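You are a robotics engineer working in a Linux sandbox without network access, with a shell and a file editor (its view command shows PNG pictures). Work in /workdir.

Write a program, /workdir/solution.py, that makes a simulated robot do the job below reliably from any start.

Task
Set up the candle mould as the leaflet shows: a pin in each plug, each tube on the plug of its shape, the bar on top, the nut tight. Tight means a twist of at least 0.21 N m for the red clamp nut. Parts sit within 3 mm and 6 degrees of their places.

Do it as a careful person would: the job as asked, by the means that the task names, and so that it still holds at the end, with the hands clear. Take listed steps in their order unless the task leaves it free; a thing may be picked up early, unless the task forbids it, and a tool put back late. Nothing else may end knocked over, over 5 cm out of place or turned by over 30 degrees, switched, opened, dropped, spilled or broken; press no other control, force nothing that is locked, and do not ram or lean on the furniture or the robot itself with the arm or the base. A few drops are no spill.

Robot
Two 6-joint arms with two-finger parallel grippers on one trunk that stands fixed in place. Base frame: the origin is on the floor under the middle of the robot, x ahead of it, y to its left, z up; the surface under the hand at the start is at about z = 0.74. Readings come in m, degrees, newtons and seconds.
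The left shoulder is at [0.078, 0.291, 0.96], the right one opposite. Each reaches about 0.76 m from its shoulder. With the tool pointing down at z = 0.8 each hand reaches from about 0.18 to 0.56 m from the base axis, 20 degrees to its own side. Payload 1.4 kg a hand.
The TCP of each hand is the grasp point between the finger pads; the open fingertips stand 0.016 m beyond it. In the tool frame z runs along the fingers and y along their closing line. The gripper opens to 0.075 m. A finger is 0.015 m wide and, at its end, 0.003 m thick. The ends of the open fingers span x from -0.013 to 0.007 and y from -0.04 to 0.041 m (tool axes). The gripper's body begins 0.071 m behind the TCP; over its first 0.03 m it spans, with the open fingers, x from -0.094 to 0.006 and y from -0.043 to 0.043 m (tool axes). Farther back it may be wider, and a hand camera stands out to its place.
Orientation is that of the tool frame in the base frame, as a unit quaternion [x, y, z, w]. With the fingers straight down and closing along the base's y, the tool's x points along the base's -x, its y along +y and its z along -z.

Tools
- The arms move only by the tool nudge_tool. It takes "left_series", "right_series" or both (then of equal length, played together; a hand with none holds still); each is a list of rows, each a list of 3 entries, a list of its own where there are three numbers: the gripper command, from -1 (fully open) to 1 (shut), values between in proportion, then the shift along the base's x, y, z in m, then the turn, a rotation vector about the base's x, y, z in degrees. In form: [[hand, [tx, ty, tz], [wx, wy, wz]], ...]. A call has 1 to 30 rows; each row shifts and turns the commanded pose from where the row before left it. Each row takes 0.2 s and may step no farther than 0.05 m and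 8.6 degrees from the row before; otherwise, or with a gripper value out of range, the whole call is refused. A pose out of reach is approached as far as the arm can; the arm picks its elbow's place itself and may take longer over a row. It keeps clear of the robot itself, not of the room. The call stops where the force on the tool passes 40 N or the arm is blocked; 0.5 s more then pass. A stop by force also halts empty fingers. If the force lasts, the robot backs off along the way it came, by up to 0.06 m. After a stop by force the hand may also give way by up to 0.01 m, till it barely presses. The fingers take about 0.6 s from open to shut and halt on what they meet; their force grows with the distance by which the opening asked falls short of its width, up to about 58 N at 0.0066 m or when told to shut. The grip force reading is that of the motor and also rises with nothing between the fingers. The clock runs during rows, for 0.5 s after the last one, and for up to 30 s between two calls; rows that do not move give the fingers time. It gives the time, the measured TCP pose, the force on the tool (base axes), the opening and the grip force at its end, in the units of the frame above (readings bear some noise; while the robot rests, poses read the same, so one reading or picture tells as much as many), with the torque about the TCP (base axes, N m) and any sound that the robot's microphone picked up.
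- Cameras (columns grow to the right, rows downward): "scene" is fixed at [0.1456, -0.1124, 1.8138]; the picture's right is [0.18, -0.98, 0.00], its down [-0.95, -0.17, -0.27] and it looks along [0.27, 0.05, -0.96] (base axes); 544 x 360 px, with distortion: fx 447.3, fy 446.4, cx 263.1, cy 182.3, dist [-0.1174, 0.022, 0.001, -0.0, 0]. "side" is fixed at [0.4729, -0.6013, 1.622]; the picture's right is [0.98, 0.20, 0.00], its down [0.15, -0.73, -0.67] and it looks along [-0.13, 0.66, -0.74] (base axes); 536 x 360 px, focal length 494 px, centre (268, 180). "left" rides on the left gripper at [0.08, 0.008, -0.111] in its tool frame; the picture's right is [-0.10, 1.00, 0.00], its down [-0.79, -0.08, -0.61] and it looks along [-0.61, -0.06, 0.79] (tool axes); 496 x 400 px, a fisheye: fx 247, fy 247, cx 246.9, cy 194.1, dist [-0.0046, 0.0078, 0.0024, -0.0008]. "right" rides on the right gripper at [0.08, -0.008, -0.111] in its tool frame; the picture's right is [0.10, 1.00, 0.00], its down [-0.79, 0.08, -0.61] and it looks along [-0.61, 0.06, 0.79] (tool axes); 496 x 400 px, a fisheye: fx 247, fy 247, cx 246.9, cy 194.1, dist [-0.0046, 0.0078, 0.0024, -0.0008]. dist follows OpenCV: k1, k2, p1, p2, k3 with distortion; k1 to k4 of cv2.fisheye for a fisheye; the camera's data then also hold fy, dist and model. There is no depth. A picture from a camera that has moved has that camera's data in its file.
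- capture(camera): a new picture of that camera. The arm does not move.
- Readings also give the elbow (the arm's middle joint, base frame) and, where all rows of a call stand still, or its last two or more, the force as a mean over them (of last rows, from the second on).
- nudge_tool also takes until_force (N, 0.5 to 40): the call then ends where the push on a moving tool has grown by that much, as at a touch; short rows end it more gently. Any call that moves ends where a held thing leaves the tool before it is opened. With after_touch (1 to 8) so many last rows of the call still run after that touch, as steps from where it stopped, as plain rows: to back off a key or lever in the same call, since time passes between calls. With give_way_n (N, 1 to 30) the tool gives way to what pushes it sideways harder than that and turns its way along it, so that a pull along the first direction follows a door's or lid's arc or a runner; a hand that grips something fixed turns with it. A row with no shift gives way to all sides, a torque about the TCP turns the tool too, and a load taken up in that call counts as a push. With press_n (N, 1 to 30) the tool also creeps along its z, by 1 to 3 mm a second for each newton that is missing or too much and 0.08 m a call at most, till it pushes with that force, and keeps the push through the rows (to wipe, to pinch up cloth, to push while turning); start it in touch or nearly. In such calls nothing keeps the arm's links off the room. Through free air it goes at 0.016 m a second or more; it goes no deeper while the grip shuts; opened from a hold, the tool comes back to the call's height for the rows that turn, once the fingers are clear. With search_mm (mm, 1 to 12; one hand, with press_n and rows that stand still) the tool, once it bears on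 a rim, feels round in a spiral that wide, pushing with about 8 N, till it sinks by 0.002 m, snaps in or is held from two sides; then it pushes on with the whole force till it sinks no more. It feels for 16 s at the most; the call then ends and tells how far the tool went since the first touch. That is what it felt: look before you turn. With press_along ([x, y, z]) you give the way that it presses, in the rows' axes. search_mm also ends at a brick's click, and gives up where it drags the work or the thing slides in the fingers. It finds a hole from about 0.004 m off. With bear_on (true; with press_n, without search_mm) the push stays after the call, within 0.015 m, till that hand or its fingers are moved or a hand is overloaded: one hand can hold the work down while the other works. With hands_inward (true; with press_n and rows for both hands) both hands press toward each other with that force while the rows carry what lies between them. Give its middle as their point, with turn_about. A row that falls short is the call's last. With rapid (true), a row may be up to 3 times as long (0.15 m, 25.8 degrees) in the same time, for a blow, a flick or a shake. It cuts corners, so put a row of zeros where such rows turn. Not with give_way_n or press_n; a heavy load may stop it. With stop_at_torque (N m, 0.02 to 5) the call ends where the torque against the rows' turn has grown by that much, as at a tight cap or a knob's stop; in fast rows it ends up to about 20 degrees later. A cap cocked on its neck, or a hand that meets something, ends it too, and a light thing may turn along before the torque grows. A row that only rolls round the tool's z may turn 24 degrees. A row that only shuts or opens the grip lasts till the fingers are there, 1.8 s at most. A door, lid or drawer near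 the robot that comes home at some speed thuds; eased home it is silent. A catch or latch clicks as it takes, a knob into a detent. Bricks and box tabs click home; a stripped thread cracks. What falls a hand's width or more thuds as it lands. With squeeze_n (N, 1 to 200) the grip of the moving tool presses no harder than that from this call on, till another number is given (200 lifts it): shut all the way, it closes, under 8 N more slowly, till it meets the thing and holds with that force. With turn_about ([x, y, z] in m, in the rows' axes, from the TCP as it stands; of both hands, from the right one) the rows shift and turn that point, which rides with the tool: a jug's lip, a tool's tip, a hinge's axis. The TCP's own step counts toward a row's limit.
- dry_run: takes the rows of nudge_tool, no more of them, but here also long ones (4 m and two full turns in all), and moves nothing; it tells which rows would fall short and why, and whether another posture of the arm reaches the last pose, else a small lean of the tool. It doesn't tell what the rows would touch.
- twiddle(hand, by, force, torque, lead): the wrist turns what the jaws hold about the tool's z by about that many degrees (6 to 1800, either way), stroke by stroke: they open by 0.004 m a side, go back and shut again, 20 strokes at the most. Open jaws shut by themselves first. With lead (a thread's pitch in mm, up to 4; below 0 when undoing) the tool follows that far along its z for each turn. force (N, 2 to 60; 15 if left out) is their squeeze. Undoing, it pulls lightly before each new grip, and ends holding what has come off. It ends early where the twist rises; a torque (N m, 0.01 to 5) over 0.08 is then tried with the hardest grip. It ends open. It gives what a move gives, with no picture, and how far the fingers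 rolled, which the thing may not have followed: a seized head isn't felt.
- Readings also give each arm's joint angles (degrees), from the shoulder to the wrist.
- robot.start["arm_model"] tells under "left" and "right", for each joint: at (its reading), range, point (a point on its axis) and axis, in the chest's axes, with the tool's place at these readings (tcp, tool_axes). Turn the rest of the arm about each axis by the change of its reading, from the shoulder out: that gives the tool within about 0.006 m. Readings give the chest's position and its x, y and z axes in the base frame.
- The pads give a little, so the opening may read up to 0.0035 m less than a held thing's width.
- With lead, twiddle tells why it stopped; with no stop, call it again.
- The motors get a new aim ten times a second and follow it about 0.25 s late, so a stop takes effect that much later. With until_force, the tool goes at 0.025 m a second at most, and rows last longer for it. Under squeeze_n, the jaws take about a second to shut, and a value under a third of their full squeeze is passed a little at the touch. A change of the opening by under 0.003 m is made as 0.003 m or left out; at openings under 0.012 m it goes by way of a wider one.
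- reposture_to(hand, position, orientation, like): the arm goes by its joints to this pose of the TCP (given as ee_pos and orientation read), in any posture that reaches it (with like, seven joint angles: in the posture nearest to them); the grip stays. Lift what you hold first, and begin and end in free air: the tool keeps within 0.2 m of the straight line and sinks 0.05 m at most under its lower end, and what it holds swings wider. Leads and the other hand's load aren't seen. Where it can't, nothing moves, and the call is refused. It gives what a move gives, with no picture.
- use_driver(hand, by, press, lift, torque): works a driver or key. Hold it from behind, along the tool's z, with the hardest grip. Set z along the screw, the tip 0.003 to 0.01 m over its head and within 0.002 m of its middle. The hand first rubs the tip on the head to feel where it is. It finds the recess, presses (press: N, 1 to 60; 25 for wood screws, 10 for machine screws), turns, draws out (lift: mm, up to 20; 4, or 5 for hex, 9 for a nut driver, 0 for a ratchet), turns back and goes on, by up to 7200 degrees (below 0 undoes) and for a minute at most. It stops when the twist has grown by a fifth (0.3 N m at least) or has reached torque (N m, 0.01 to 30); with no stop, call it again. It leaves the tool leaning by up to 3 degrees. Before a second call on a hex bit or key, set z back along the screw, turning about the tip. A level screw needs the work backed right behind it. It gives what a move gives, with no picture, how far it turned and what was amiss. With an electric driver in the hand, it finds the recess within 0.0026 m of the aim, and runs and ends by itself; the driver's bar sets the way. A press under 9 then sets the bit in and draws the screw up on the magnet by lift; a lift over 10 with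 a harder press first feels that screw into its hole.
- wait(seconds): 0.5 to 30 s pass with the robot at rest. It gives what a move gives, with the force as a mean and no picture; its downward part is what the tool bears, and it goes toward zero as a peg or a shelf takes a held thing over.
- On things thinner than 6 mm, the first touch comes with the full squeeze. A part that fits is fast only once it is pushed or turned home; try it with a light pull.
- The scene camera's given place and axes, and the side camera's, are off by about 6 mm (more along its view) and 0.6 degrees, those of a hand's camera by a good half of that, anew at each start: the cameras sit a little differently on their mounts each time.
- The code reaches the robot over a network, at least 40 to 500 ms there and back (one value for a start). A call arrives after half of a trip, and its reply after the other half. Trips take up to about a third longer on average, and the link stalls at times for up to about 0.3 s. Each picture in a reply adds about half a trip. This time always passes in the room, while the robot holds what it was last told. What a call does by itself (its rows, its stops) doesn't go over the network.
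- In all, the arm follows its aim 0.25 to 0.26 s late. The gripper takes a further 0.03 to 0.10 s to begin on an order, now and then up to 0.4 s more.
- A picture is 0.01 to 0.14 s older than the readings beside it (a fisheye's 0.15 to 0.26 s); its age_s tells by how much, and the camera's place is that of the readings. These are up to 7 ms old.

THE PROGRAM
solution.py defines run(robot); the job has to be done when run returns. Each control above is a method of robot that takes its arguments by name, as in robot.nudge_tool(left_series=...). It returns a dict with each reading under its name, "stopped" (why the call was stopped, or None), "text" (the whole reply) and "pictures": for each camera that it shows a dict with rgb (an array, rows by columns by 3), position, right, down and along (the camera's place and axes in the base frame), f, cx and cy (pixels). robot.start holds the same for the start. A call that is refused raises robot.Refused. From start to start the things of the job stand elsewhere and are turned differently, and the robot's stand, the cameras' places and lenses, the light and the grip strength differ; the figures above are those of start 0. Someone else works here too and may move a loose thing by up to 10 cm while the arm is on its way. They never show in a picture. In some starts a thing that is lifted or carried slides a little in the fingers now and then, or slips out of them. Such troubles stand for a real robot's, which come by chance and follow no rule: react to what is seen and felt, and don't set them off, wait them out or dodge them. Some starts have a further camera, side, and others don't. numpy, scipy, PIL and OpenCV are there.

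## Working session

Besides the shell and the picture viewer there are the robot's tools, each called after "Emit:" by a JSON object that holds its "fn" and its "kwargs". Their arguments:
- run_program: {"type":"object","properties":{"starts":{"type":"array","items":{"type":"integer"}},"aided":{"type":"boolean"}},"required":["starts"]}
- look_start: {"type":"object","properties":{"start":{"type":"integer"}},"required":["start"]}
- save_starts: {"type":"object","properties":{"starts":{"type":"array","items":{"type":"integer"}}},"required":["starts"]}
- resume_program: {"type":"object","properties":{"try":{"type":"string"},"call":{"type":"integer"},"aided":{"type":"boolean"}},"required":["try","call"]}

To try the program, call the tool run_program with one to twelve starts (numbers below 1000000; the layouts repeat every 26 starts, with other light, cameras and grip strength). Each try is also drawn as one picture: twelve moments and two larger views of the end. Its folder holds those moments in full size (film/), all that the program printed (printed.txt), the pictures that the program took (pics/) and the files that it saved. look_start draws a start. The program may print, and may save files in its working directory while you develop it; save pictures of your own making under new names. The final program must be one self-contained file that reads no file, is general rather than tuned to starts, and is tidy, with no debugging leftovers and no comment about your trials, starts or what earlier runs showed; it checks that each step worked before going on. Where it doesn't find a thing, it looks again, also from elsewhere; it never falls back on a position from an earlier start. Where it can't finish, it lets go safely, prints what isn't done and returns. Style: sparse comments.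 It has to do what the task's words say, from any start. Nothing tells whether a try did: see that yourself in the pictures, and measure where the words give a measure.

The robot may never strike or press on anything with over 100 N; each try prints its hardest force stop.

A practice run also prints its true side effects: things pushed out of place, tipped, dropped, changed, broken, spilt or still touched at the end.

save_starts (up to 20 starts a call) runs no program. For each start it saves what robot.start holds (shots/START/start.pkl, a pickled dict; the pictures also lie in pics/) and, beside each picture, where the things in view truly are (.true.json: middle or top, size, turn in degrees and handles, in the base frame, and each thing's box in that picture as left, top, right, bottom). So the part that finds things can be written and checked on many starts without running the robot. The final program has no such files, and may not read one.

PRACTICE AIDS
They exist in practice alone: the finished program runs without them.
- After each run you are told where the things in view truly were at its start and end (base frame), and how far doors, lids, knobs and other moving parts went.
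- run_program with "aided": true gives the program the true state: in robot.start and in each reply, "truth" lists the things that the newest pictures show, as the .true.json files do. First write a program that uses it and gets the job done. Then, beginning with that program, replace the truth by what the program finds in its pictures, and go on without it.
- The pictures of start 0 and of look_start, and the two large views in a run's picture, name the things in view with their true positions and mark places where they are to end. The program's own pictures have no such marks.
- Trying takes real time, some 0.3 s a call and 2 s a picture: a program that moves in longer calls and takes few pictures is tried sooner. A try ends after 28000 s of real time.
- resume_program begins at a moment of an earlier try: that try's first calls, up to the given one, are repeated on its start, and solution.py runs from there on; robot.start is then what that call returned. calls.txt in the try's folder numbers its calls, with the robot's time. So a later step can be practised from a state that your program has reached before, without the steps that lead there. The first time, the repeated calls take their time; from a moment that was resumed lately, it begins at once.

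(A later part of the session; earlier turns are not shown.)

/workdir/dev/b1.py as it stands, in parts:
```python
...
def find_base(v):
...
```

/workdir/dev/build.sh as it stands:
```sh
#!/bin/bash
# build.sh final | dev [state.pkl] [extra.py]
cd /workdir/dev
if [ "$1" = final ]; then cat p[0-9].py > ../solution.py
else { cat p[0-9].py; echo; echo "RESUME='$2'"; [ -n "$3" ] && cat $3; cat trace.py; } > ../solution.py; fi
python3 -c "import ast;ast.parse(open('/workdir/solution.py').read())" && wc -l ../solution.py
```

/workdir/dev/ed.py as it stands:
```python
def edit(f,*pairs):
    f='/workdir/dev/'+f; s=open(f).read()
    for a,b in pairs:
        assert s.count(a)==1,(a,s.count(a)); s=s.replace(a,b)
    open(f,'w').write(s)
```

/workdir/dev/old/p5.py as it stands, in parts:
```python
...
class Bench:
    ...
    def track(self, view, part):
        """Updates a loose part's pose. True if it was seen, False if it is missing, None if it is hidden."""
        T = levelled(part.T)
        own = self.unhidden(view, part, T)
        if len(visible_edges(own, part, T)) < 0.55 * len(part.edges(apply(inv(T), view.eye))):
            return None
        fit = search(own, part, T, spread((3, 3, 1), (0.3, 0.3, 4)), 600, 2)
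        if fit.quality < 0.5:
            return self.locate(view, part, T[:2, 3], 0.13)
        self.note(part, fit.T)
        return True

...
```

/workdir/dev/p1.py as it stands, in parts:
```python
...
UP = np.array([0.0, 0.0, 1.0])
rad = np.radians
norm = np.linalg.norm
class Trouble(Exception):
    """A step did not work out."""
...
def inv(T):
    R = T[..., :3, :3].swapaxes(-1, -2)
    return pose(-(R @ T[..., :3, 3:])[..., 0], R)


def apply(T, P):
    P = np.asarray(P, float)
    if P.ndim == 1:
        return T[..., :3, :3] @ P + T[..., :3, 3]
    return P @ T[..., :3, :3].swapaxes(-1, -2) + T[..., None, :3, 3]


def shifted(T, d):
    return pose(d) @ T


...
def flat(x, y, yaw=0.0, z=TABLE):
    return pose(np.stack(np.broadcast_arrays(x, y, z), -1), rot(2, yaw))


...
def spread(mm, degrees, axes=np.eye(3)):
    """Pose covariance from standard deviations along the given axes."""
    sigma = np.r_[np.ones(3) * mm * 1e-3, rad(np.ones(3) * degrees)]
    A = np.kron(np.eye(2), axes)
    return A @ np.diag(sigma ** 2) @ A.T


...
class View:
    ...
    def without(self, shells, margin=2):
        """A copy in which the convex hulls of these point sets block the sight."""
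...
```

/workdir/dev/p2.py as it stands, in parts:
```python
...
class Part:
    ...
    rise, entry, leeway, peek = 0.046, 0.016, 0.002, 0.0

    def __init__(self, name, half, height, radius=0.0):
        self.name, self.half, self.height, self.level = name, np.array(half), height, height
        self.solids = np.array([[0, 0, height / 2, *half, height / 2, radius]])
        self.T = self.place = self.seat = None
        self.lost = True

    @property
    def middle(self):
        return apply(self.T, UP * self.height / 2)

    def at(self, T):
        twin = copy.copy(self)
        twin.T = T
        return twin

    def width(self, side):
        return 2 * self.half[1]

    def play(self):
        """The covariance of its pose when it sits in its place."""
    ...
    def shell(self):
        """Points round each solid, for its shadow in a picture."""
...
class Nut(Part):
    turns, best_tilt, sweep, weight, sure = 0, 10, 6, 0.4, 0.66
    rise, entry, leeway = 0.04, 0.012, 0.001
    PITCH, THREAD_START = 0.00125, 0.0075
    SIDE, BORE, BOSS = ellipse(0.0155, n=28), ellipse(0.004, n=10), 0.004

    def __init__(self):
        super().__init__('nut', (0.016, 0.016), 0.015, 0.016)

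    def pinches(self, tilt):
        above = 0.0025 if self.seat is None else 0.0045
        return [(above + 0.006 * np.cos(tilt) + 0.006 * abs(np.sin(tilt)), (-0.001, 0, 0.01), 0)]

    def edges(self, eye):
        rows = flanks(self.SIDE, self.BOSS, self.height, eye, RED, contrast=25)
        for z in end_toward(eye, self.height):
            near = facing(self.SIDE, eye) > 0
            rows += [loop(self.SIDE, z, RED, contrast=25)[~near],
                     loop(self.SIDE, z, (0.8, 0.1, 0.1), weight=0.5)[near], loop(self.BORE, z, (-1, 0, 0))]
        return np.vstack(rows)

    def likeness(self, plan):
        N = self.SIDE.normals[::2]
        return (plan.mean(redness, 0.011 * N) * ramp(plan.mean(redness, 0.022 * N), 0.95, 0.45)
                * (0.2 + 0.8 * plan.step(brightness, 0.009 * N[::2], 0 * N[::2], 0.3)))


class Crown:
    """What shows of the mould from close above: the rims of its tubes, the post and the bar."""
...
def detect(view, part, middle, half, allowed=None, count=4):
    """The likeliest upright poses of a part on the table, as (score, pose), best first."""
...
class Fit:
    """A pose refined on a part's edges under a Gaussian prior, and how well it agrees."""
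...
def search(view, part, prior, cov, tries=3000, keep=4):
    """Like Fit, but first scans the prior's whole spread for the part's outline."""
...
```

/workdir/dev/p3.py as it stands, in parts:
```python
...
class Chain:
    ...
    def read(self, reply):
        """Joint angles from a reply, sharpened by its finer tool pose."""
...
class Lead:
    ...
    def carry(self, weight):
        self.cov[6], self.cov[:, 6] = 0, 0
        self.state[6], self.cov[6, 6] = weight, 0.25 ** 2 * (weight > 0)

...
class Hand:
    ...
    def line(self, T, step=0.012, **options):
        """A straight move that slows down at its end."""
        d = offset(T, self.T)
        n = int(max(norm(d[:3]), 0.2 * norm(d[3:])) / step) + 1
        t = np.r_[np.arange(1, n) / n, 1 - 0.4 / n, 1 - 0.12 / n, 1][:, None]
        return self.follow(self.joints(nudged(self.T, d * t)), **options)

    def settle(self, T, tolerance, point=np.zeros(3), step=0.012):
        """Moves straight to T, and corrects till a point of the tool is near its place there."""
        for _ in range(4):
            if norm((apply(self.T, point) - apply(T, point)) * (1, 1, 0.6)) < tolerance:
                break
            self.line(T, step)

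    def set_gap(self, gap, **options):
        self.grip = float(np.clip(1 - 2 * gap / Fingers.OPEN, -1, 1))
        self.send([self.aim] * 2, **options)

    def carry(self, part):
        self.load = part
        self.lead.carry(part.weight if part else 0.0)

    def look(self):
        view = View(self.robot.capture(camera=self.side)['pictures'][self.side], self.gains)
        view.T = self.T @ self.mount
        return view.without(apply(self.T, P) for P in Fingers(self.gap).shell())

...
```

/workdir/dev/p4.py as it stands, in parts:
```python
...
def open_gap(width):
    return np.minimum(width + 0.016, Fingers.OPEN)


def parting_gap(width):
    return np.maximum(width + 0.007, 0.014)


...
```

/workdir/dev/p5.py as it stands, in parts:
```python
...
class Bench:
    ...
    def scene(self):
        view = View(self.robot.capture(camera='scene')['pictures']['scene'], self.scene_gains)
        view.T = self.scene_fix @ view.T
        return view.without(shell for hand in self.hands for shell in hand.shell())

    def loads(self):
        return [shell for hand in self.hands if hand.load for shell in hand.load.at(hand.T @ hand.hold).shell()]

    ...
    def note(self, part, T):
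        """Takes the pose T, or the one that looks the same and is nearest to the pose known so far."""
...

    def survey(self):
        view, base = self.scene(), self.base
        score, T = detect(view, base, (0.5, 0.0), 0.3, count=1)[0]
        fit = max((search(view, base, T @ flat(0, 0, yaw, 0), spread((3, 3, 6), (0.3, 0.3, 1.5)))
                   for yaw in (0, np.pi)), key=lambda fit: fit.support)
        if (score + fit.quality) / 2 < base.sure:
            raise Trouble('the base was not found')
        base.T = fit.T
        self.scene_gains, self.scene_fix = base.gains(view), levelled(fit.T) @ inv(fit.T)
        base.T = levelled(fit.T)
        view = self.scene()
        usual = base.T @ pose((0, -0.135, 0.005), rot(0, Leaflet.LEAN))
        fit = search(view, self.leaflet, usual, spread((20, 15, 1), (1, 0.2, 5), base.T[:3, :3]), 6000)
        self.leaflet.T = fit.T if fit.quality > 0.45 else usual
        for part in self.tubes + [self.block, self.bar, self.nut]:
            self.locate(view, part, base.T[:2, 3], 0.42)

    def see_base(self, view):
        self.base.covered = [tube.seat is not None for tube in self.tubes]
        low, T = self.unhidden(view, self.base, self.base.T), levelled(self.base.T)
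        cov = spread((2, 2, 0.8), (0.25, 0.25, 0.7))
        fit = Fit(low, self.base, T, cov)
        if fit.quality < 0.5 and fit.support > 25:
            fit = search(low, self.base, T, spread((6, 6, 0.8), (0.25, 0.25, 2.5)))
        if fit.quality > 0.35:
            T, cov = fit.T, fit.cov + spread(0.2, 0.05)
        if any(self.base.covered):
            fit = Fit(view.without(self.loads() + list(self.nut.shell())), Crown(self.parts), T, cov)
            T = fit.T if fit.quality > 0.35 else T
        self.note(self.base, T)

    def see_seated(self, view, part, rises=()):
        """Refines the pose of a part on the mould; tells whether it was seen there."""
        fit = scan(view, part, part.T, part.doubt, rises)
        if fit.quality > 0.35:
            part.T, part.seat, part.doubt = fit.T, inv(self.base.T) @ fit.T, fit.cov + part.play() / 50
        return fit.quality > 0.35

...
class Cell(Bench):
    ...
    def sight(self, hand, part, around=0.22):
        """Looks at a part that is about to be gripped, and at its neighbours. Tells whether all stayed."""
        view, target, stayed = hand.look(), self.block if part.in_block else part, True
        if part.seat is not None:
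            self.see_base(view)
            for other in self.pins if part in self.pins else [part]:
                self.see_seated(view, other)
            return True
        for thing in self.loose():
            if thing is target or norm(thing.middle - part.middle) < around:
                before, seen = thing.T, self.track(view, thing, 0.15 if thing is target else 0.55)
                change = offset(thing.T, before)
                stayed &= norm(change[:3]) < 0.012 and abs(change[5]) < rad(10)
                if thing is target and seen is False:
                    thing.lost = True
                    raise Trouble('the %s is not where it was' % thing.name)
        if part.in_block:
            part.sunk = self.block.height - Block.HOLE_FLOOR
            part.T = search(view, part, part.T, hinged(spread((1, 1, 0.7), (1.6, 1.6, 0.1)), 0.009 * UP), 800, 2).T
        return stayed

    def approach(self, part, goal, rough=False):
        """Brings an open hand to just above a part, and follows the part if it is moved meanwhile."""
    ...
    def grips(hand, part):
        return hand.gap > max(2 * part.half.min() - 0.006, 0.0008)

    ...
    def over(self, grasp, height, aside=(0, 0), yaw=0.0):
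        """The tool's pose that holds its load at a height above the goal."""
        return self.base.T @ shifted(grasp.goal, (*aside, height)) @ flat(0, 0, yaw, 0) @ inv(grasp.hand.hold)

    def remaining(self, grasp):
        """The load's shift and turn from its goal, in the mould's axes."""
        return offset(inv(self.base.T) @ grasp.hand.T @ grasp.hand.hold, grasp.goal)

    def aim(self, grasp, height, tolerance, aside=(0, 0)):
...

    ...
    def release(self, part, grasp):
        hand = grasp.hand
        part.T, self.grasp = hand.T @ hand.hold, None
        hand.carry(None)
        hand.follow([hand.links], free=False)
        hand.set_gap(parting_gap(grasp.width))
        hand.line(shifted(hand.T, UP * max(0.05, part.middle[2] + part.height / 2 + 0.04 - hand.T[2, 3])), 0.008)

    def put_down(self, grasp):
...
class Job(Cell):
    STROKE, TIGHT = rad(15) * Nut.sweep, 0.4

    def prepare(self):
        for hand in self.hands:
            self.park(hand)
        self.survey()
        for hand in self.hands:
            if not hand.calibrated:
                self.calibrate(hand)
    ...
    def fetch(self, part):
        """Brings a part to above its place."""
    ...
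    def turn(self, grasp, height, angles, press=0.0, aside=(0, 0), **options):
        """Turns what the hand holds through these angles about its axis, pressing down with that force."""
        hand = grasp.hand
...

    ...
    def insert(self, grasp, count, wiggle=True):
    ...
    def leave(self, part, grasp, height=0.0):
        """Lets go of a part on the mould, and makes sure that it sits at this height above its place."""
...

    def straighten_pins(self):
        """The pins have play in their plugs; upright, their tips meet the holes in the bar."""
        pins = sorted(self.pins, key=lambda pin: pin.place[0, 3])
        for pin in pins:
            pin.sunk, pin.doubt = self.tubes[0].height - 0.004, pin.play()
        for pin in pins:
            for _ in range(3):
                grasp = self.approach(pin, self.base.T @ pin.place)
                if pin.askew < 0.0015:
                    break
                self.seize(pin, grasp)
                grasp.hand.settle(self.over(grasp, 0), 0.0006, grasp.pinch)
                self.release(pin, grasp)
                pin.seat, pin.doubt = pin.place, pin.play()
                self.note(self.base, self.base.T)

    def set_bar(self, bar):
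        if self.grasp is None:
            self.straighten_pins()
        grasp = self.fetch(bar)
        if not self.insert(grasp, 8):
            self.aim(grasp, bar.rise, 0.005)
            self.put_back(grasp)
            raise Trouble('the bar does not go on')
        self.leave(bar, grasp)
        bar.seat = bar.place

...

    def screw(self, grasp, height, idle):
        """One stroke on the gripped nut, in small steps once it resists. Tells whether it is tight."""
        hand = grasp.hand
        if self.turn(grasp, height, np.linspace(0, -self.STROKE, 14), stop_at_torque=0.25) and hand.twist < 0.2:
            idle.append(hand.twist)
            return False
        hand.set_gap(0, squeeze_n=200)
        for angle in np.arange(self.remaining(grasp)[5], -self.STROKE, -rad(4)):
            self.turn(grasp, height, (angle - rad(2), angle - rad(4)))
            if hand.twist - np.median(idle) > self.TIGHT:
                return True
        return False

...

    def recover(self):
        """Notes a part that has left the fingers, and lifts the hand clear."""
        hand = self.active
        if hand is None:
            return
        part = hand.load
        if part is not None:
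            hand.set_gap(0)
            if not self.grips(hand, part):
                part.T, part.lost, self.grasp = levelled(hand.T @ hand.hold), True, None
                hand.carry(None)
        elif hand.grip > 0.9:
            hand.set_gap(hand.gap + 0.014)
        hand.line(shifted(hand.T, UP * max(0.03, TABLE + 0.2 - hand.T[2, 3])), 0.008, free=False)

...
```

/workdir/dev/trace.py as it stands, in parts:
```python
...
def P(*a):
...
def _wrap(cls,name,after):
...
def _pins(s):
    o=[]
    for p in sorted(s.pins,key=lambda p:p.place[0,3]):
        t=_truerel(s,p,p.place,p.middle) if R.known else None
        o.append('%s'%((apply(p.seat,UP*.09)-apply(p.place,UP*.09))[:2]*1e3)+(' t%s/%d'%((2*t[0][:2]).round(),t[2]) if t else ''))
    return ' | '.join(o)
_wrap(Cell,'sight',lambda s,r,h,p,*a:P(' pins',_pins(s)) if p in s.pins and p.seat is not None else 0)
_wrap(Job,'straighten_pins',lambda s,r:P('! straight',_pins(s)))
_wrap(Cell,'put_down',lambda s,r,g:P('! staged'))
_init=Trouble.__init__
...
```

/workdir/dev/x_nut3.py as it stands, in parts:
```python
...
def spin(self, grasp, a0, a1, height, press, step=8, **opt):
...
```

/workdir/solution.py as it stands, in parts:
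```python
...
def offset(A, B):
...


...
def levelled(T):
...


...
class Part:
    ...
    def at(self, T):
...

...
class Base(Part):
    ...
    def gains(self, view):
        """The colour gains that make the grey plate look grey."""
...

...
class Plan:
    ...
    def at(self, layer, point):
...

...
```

```bash
cd /workdir/dev; cp p?.py old/; cat > /tmp/e1.py <<'E'
import sys; sys.path.insert(0,'/workdir/dev')
from ed import edit
edit('p2.py',
('''    @property
    def askew(self):
        """How far its top stands off the middle of its plug."""
        return norm(apply(inv(self.place) @ self.seat, UP * self.height)[:2])

''','''    @property
    def sweep(self):
        return 0 if self.seat is None else Nut.sweep

'''))
edit('p3.py',
('''        """Moves straight to T, and corrects till a point of the tool is near its place there."""
        for _ in range(4):
            if norm((apply(self.T, point) - apply(T, point)) * (1, 1, 0.6)) < tolerance:
                break
''','''        """Moves straight to T, and corrects till a point of the tool is within tolerance along the tool's axes."""
        for _ in range(4):
            if norm((apply(self.T, point) - apply(T, point)) * (1, 1, 0.6) @ T[:3, :3] / tolerance) < 1:
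                break
'''))
s=open('/workdir/dev/p5.py').read()
def between(a,b): return s[s.index(a):s.index(b)]
edit('p5.py',
(between('    def straighten_pins','        grasp = self.fetch(bar)'),'''    def straighten(self, pin):
        """A pin has play in its plug; two crosswise pinches set its tip where the bar's hole will be."""
        pin.T, pin.seat = self.base.T @ pin.place, pin.place
        grasp = self.approach(pin, pin.T)
        hand, grasp.hand.hold = grasp.hand, grasp.hold
        self.aim(grasp, 0, 0.002)
        for yaw in (0, -self.STROKE):
            if yaw:
                self.turn(grasp, 0, np.linspace(0, yaw, 14))
            self.see_base(hand.look())
            hand.settle(self.over(grasp, 0, yaw=yaw), (0.002, 0.0005, 0.002), grasp.pinch)
            hand.set_gap(0, squeeze_n=pin.squeeze)
            if not self.grips(hand, pin):
                raise Trouble('the fingers missed the pin')
            hand.set_gap(open_gap(grasp.width))
        hand.line(shifted(hand.T, 0.04 * UP), 0.008)

    def set_bar(self, bar):
        if self.grasp is None:
            for pin in sorted(self.pins, key=lambda pin: pin.place[0, 3]):
                self.straighten(pin)
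'''),
(between('    def screw(','    def recover('),'''    def spin(self, grasp, height, idle):
        """One quick stroke on the gripped nut. Tells whether it ran freely."""
        hand, gap = grasp.hand, grasp.hand.gap
        self.turn(grasp, height, np.linspace(0, -self.STROKE, 14))
        idle.append(hand.twist)
        return abs(hand.gap - gap) < 0.001 and norm(self.remaining(grasp)[:2]) < 0.005 and hand.twist < 0.2

    def wring(self, grasp, height, idle):
        """One stroke in steps, with the twist read at rest after each. Tells whether the nut is tight."""
        hand, angle, twist = grasp.hand, 0.0, 0.0
        while angle > -self.STROKE and twist < self.TIGHT:
            step = min((self.TIGHT + 0.08 - twist) / Nut.FIRMNESS, rad(18), self.STROKE + angle + 1e-6)
            self.turn(grasp, height, angle - step * np.array([1 / 3, 2 / 3, 1]))
            if not self.grips(hand, self.nut) or norm(self.remaining(grasp)[:2]) > 0.006:
                raise Trouble('the fingers slid off the nut')
            angle, twist = angle - step, hand.twist - np.median(idle)
        return twist >= self.TIGHT

    def tighten(self, nut):
        grasp = self.approach(nut, self.base.T @ nut.place)
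        hand, idle = grasp.hand, [0.07]
        hand.hold, height = grasp.hold, np.clip(nut.seat[2, 3] - nut.place[2, 3], 0, Nut.THREAD_START)
        free = True
        for _ in range(36):
            free &= height > Nut.PITCH
            self.aim(grasp, height, 0.0016)
            hand.set_gap(0, squeeze_n=nut.squeeze if free else 200)
            if not self.grips(hand, nut):
                raise Trouble('the fingers missed the nut')
            if free:
                free = self.spin(grasp, height, idle)
            elif self.wring(grasp, height, idle):
                return self.leave(nut, grasp)
            if not self.grips(hand, nut):
                raise Trouble('the fingers slid off the nut')
            height = max(height - Nut.PITCH * self.STROKE / (2 * np.pi), 0)
            nut.seat = shifted(nut.place, UP * height)
            hand.set_gap(parting_gap(grasp.width))
            self.turn(grasp, height, np.linspace(-self.STROKE, 0, 14))
        raise Trouble('the nut does not get tight')

'''),
('rad(15) * Nut.sweep, 0.4','rad(15) * Nut.sweep, 0.35'),
('''            for other in self.pins if part in self.pins else [part]:
                self.see_seated(view, other)
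''','''            if part not in self.pins:
                self.see_seated(view, part)
'''),
(between('    def survey(self):','        base.T = fit.T'),'''    def find_base(self, view, middle, radius, cov):
        score, T = detect(view, self.base, middle, radius, count=1)[0]
        fit = max((search(view, self.base, T @ flat(0, 0, yaw, 0), cov) for yaw in (0, np.pi)),
                  key=lambda fit: fit.support)
        if (score + fit.quality) / 2 < self.base.sure:
            raise Trouble('the base was not found')
        return fit

    def survey(self):
        view, base = self.scene(), self.base
        fit = self.find_base(view, (0.5, 0.0), 0.3, spread((3, 3, 6), (0.3, 0.3, 1.5)))
'''),
(between('        if fit.quality > 0.35:\n            T, cov','    def see_seated'),'''        seen = fit.quality > 0.35
        if seen:
            T, cov = fit.T, fit.cov + spread(0.2, 0.05)
        if any(self.base.covered):
            fit = Fit(view.without(self.loads() + list(self.nut.shell())), Crown(self.parts), T, cov)
            T, seen = fit.T if fit.quality > 0.35 else T, seen or fit.quality > 0.35
        if not seen:
            self.note(self.base, self.find_base(low, T[:2, 3], 0.13, spread((3, 3, 0.8), (0.25, 0.25, 1.5))).T)
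            raise Trouble('the base was moved')
        self.note(self.base, T)

'''),
('''        if fit.quality < 0.5 and fit.support > 25:
''','''        if fit.quality < 0.5:
'''),
('''                hand.carry(None)
        elif''','''                hand.carry(None)
                if part in self.pins:
                    part.in_block = True
                    self.note(self.block, self.block.T)
        elif'''),
)
edit('p2.py',("PITCH, THREAD_START = 0.00125, 0.0075","PITCH, THREAD_START, FIRMNESS = 0.00125, 0.0075, 0.8"))
edit('trace.py',
("""_wrap(Cell,'sight',lambda s,r,h,p,*a:P(' pins',_pins(s)) if p in s.pins and p.seat is not None else 0)
_wrap(Job,'straighten_pins',lambda s,r:P('! straight',_pins(s)))
""","""_wrap(Job,'straighten',lambda s,r,p:P('! straight' if p.place[0,3]>.09 else 'straight',_pins(s)))
"""),
("""o.append('%s'%((apply(p.seat,UP*.09)-apply(p.place,UP*.09))[:2]*1e3)+(' t%s/%d'%((2*t[0][:2]).round(),t[2]) if t else ''))""","""o.append('%s/%d'%((2*t[0][:2]).round(),t[2]) if t else '')"""))
E
python3 /tmp/e1.py; grep -h "fit base\|fit crown" ../runs/02*/trace.txt | awk '{print $4, $6, $8}' | awk '$1=="base"' | sort -k2 -n | awk '{a[int($2*10)]++} END{for(k in a) print k, a[k]}' | sort -n;  grep -h -A1 "fit base q 0.[0-3]" ../runs/02*/trace.txt | cut -c1-100 | head -20
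```

```text
2 2
3 3
4 8
5 76
6 203
7 85
8 13
9 1
[154 373s]     fit base q 0.27 sup 14 sur 0 [ 0.4  0.1  0.1  0.   0.  -0. ]
[154 373s]  check [-0.8  0.1 26.2  0.1  0.8 -0.2] gap 41.7 hold [-0.8 -0.1 -2.1 -0.  -0.9 -0.2] err 
--
[200 475s]     fit base q 0.26 sup 8 sur 0 [-0.1  0.  -0.2 -0.  -0.  -0.1]
[200 475s]     fit crown q 0.74 sup 29 sur 0 [-0.4 -0.3 -0.   0.1 -0.   0.3]
--
[202 425s]     fit base q 0.36 sup 14 sur 1 [-0.3 -0.7 -0.8 -0.1  0.   0.2]
[202 425s]     fit crown q 0.00 sup 0 sur 0 [0. 0. 0. 0. 0. 0.]
--
[233 486s]     fit base q 0.39 sup 9 sur 0 [ 0.6  0.7 -0.3 -0.   0.   0.2]
[233 486s]     fit crown q 0.49 sup 16 sur 6 [-0.1 -0.1 -1.4 -0.2  0.1  0.2]
--
[429 951s]     fit base q 0.33 sup 7 [-0.3  0.5  0.1  0.   0.   0.1]
[429 951s]     fit crown q 0.44 sup 42 [ 0.5 -0.4  0.9 -0.2  0.1 -0.2]
```

```bash
cd /workdir/dev; cat > /tmp/e1.py <<'E'
import sys; sys.path.insert(0,'/workdir/dev')
from ed import edit
edit('p5.py',
('''        if fit.quality < 0.5:
            fit = search(low''','''        if fit.quality < 0.5 and fit.support > 25:
            fit = search(low'''),
('''        if (score + fit.quality) / 2 < self.base.sure:
            raise Trouble('the base was not found')
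        return fit
''','''        return fit.T if (score + fit.quality) / 2 > self.base.sure else None
'''),
('''        fit = self.find_base(view, (0.5, 0.0), 0.3, spread((3, 3, 6), (0.3, 0.3, 1.5)))
        base.T = fit.T
        self.scene_gains, self.scene_fix = base.gains(view), levelled(fit.T) @ inv(fit.T)
        base.T = levelled(fit.T)
''','''        T = self.find_base(view, (0.5, 0.0), 0.3, spread((3, 3, 6), (0.3, 0.3, 1.5)))
        if T is None:
            raise Trouble('the base was not found')
        self.scene_gains, self.scene_fix = base.at(T).gains(view), levelled(T) @ inv(T)
        base.T = levelled(T)
'''),
('''        if not seen:
            self.note(self.base, self.find_base(low, T[:2, 3], 0.13, spread((3, 3, 0.8), (0.25, 0.25, 1.5))).T)
            raise Trouble('the base was moved')
        self.note(self.base, T)
''','''        found = None if seen else self.find_base(low, T[:2, 3], 0.13, spread((3, 3, 0.8), (0.25, 0.25, 1.5)))
        self.note(self.base, T if found is None else found)
        if norm(offset(self.base.T, T) * (1, 1, 1, 0, 0, 0.1)) > 0.008:
            raise Trouble('the base was moved')
'''))
E
python3 /tmp/e1.py; ./build.sh dev; python3 -m pyflakes ../solution.py 2>/dev/null | head
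```

```text
1920 ../solution.py
```

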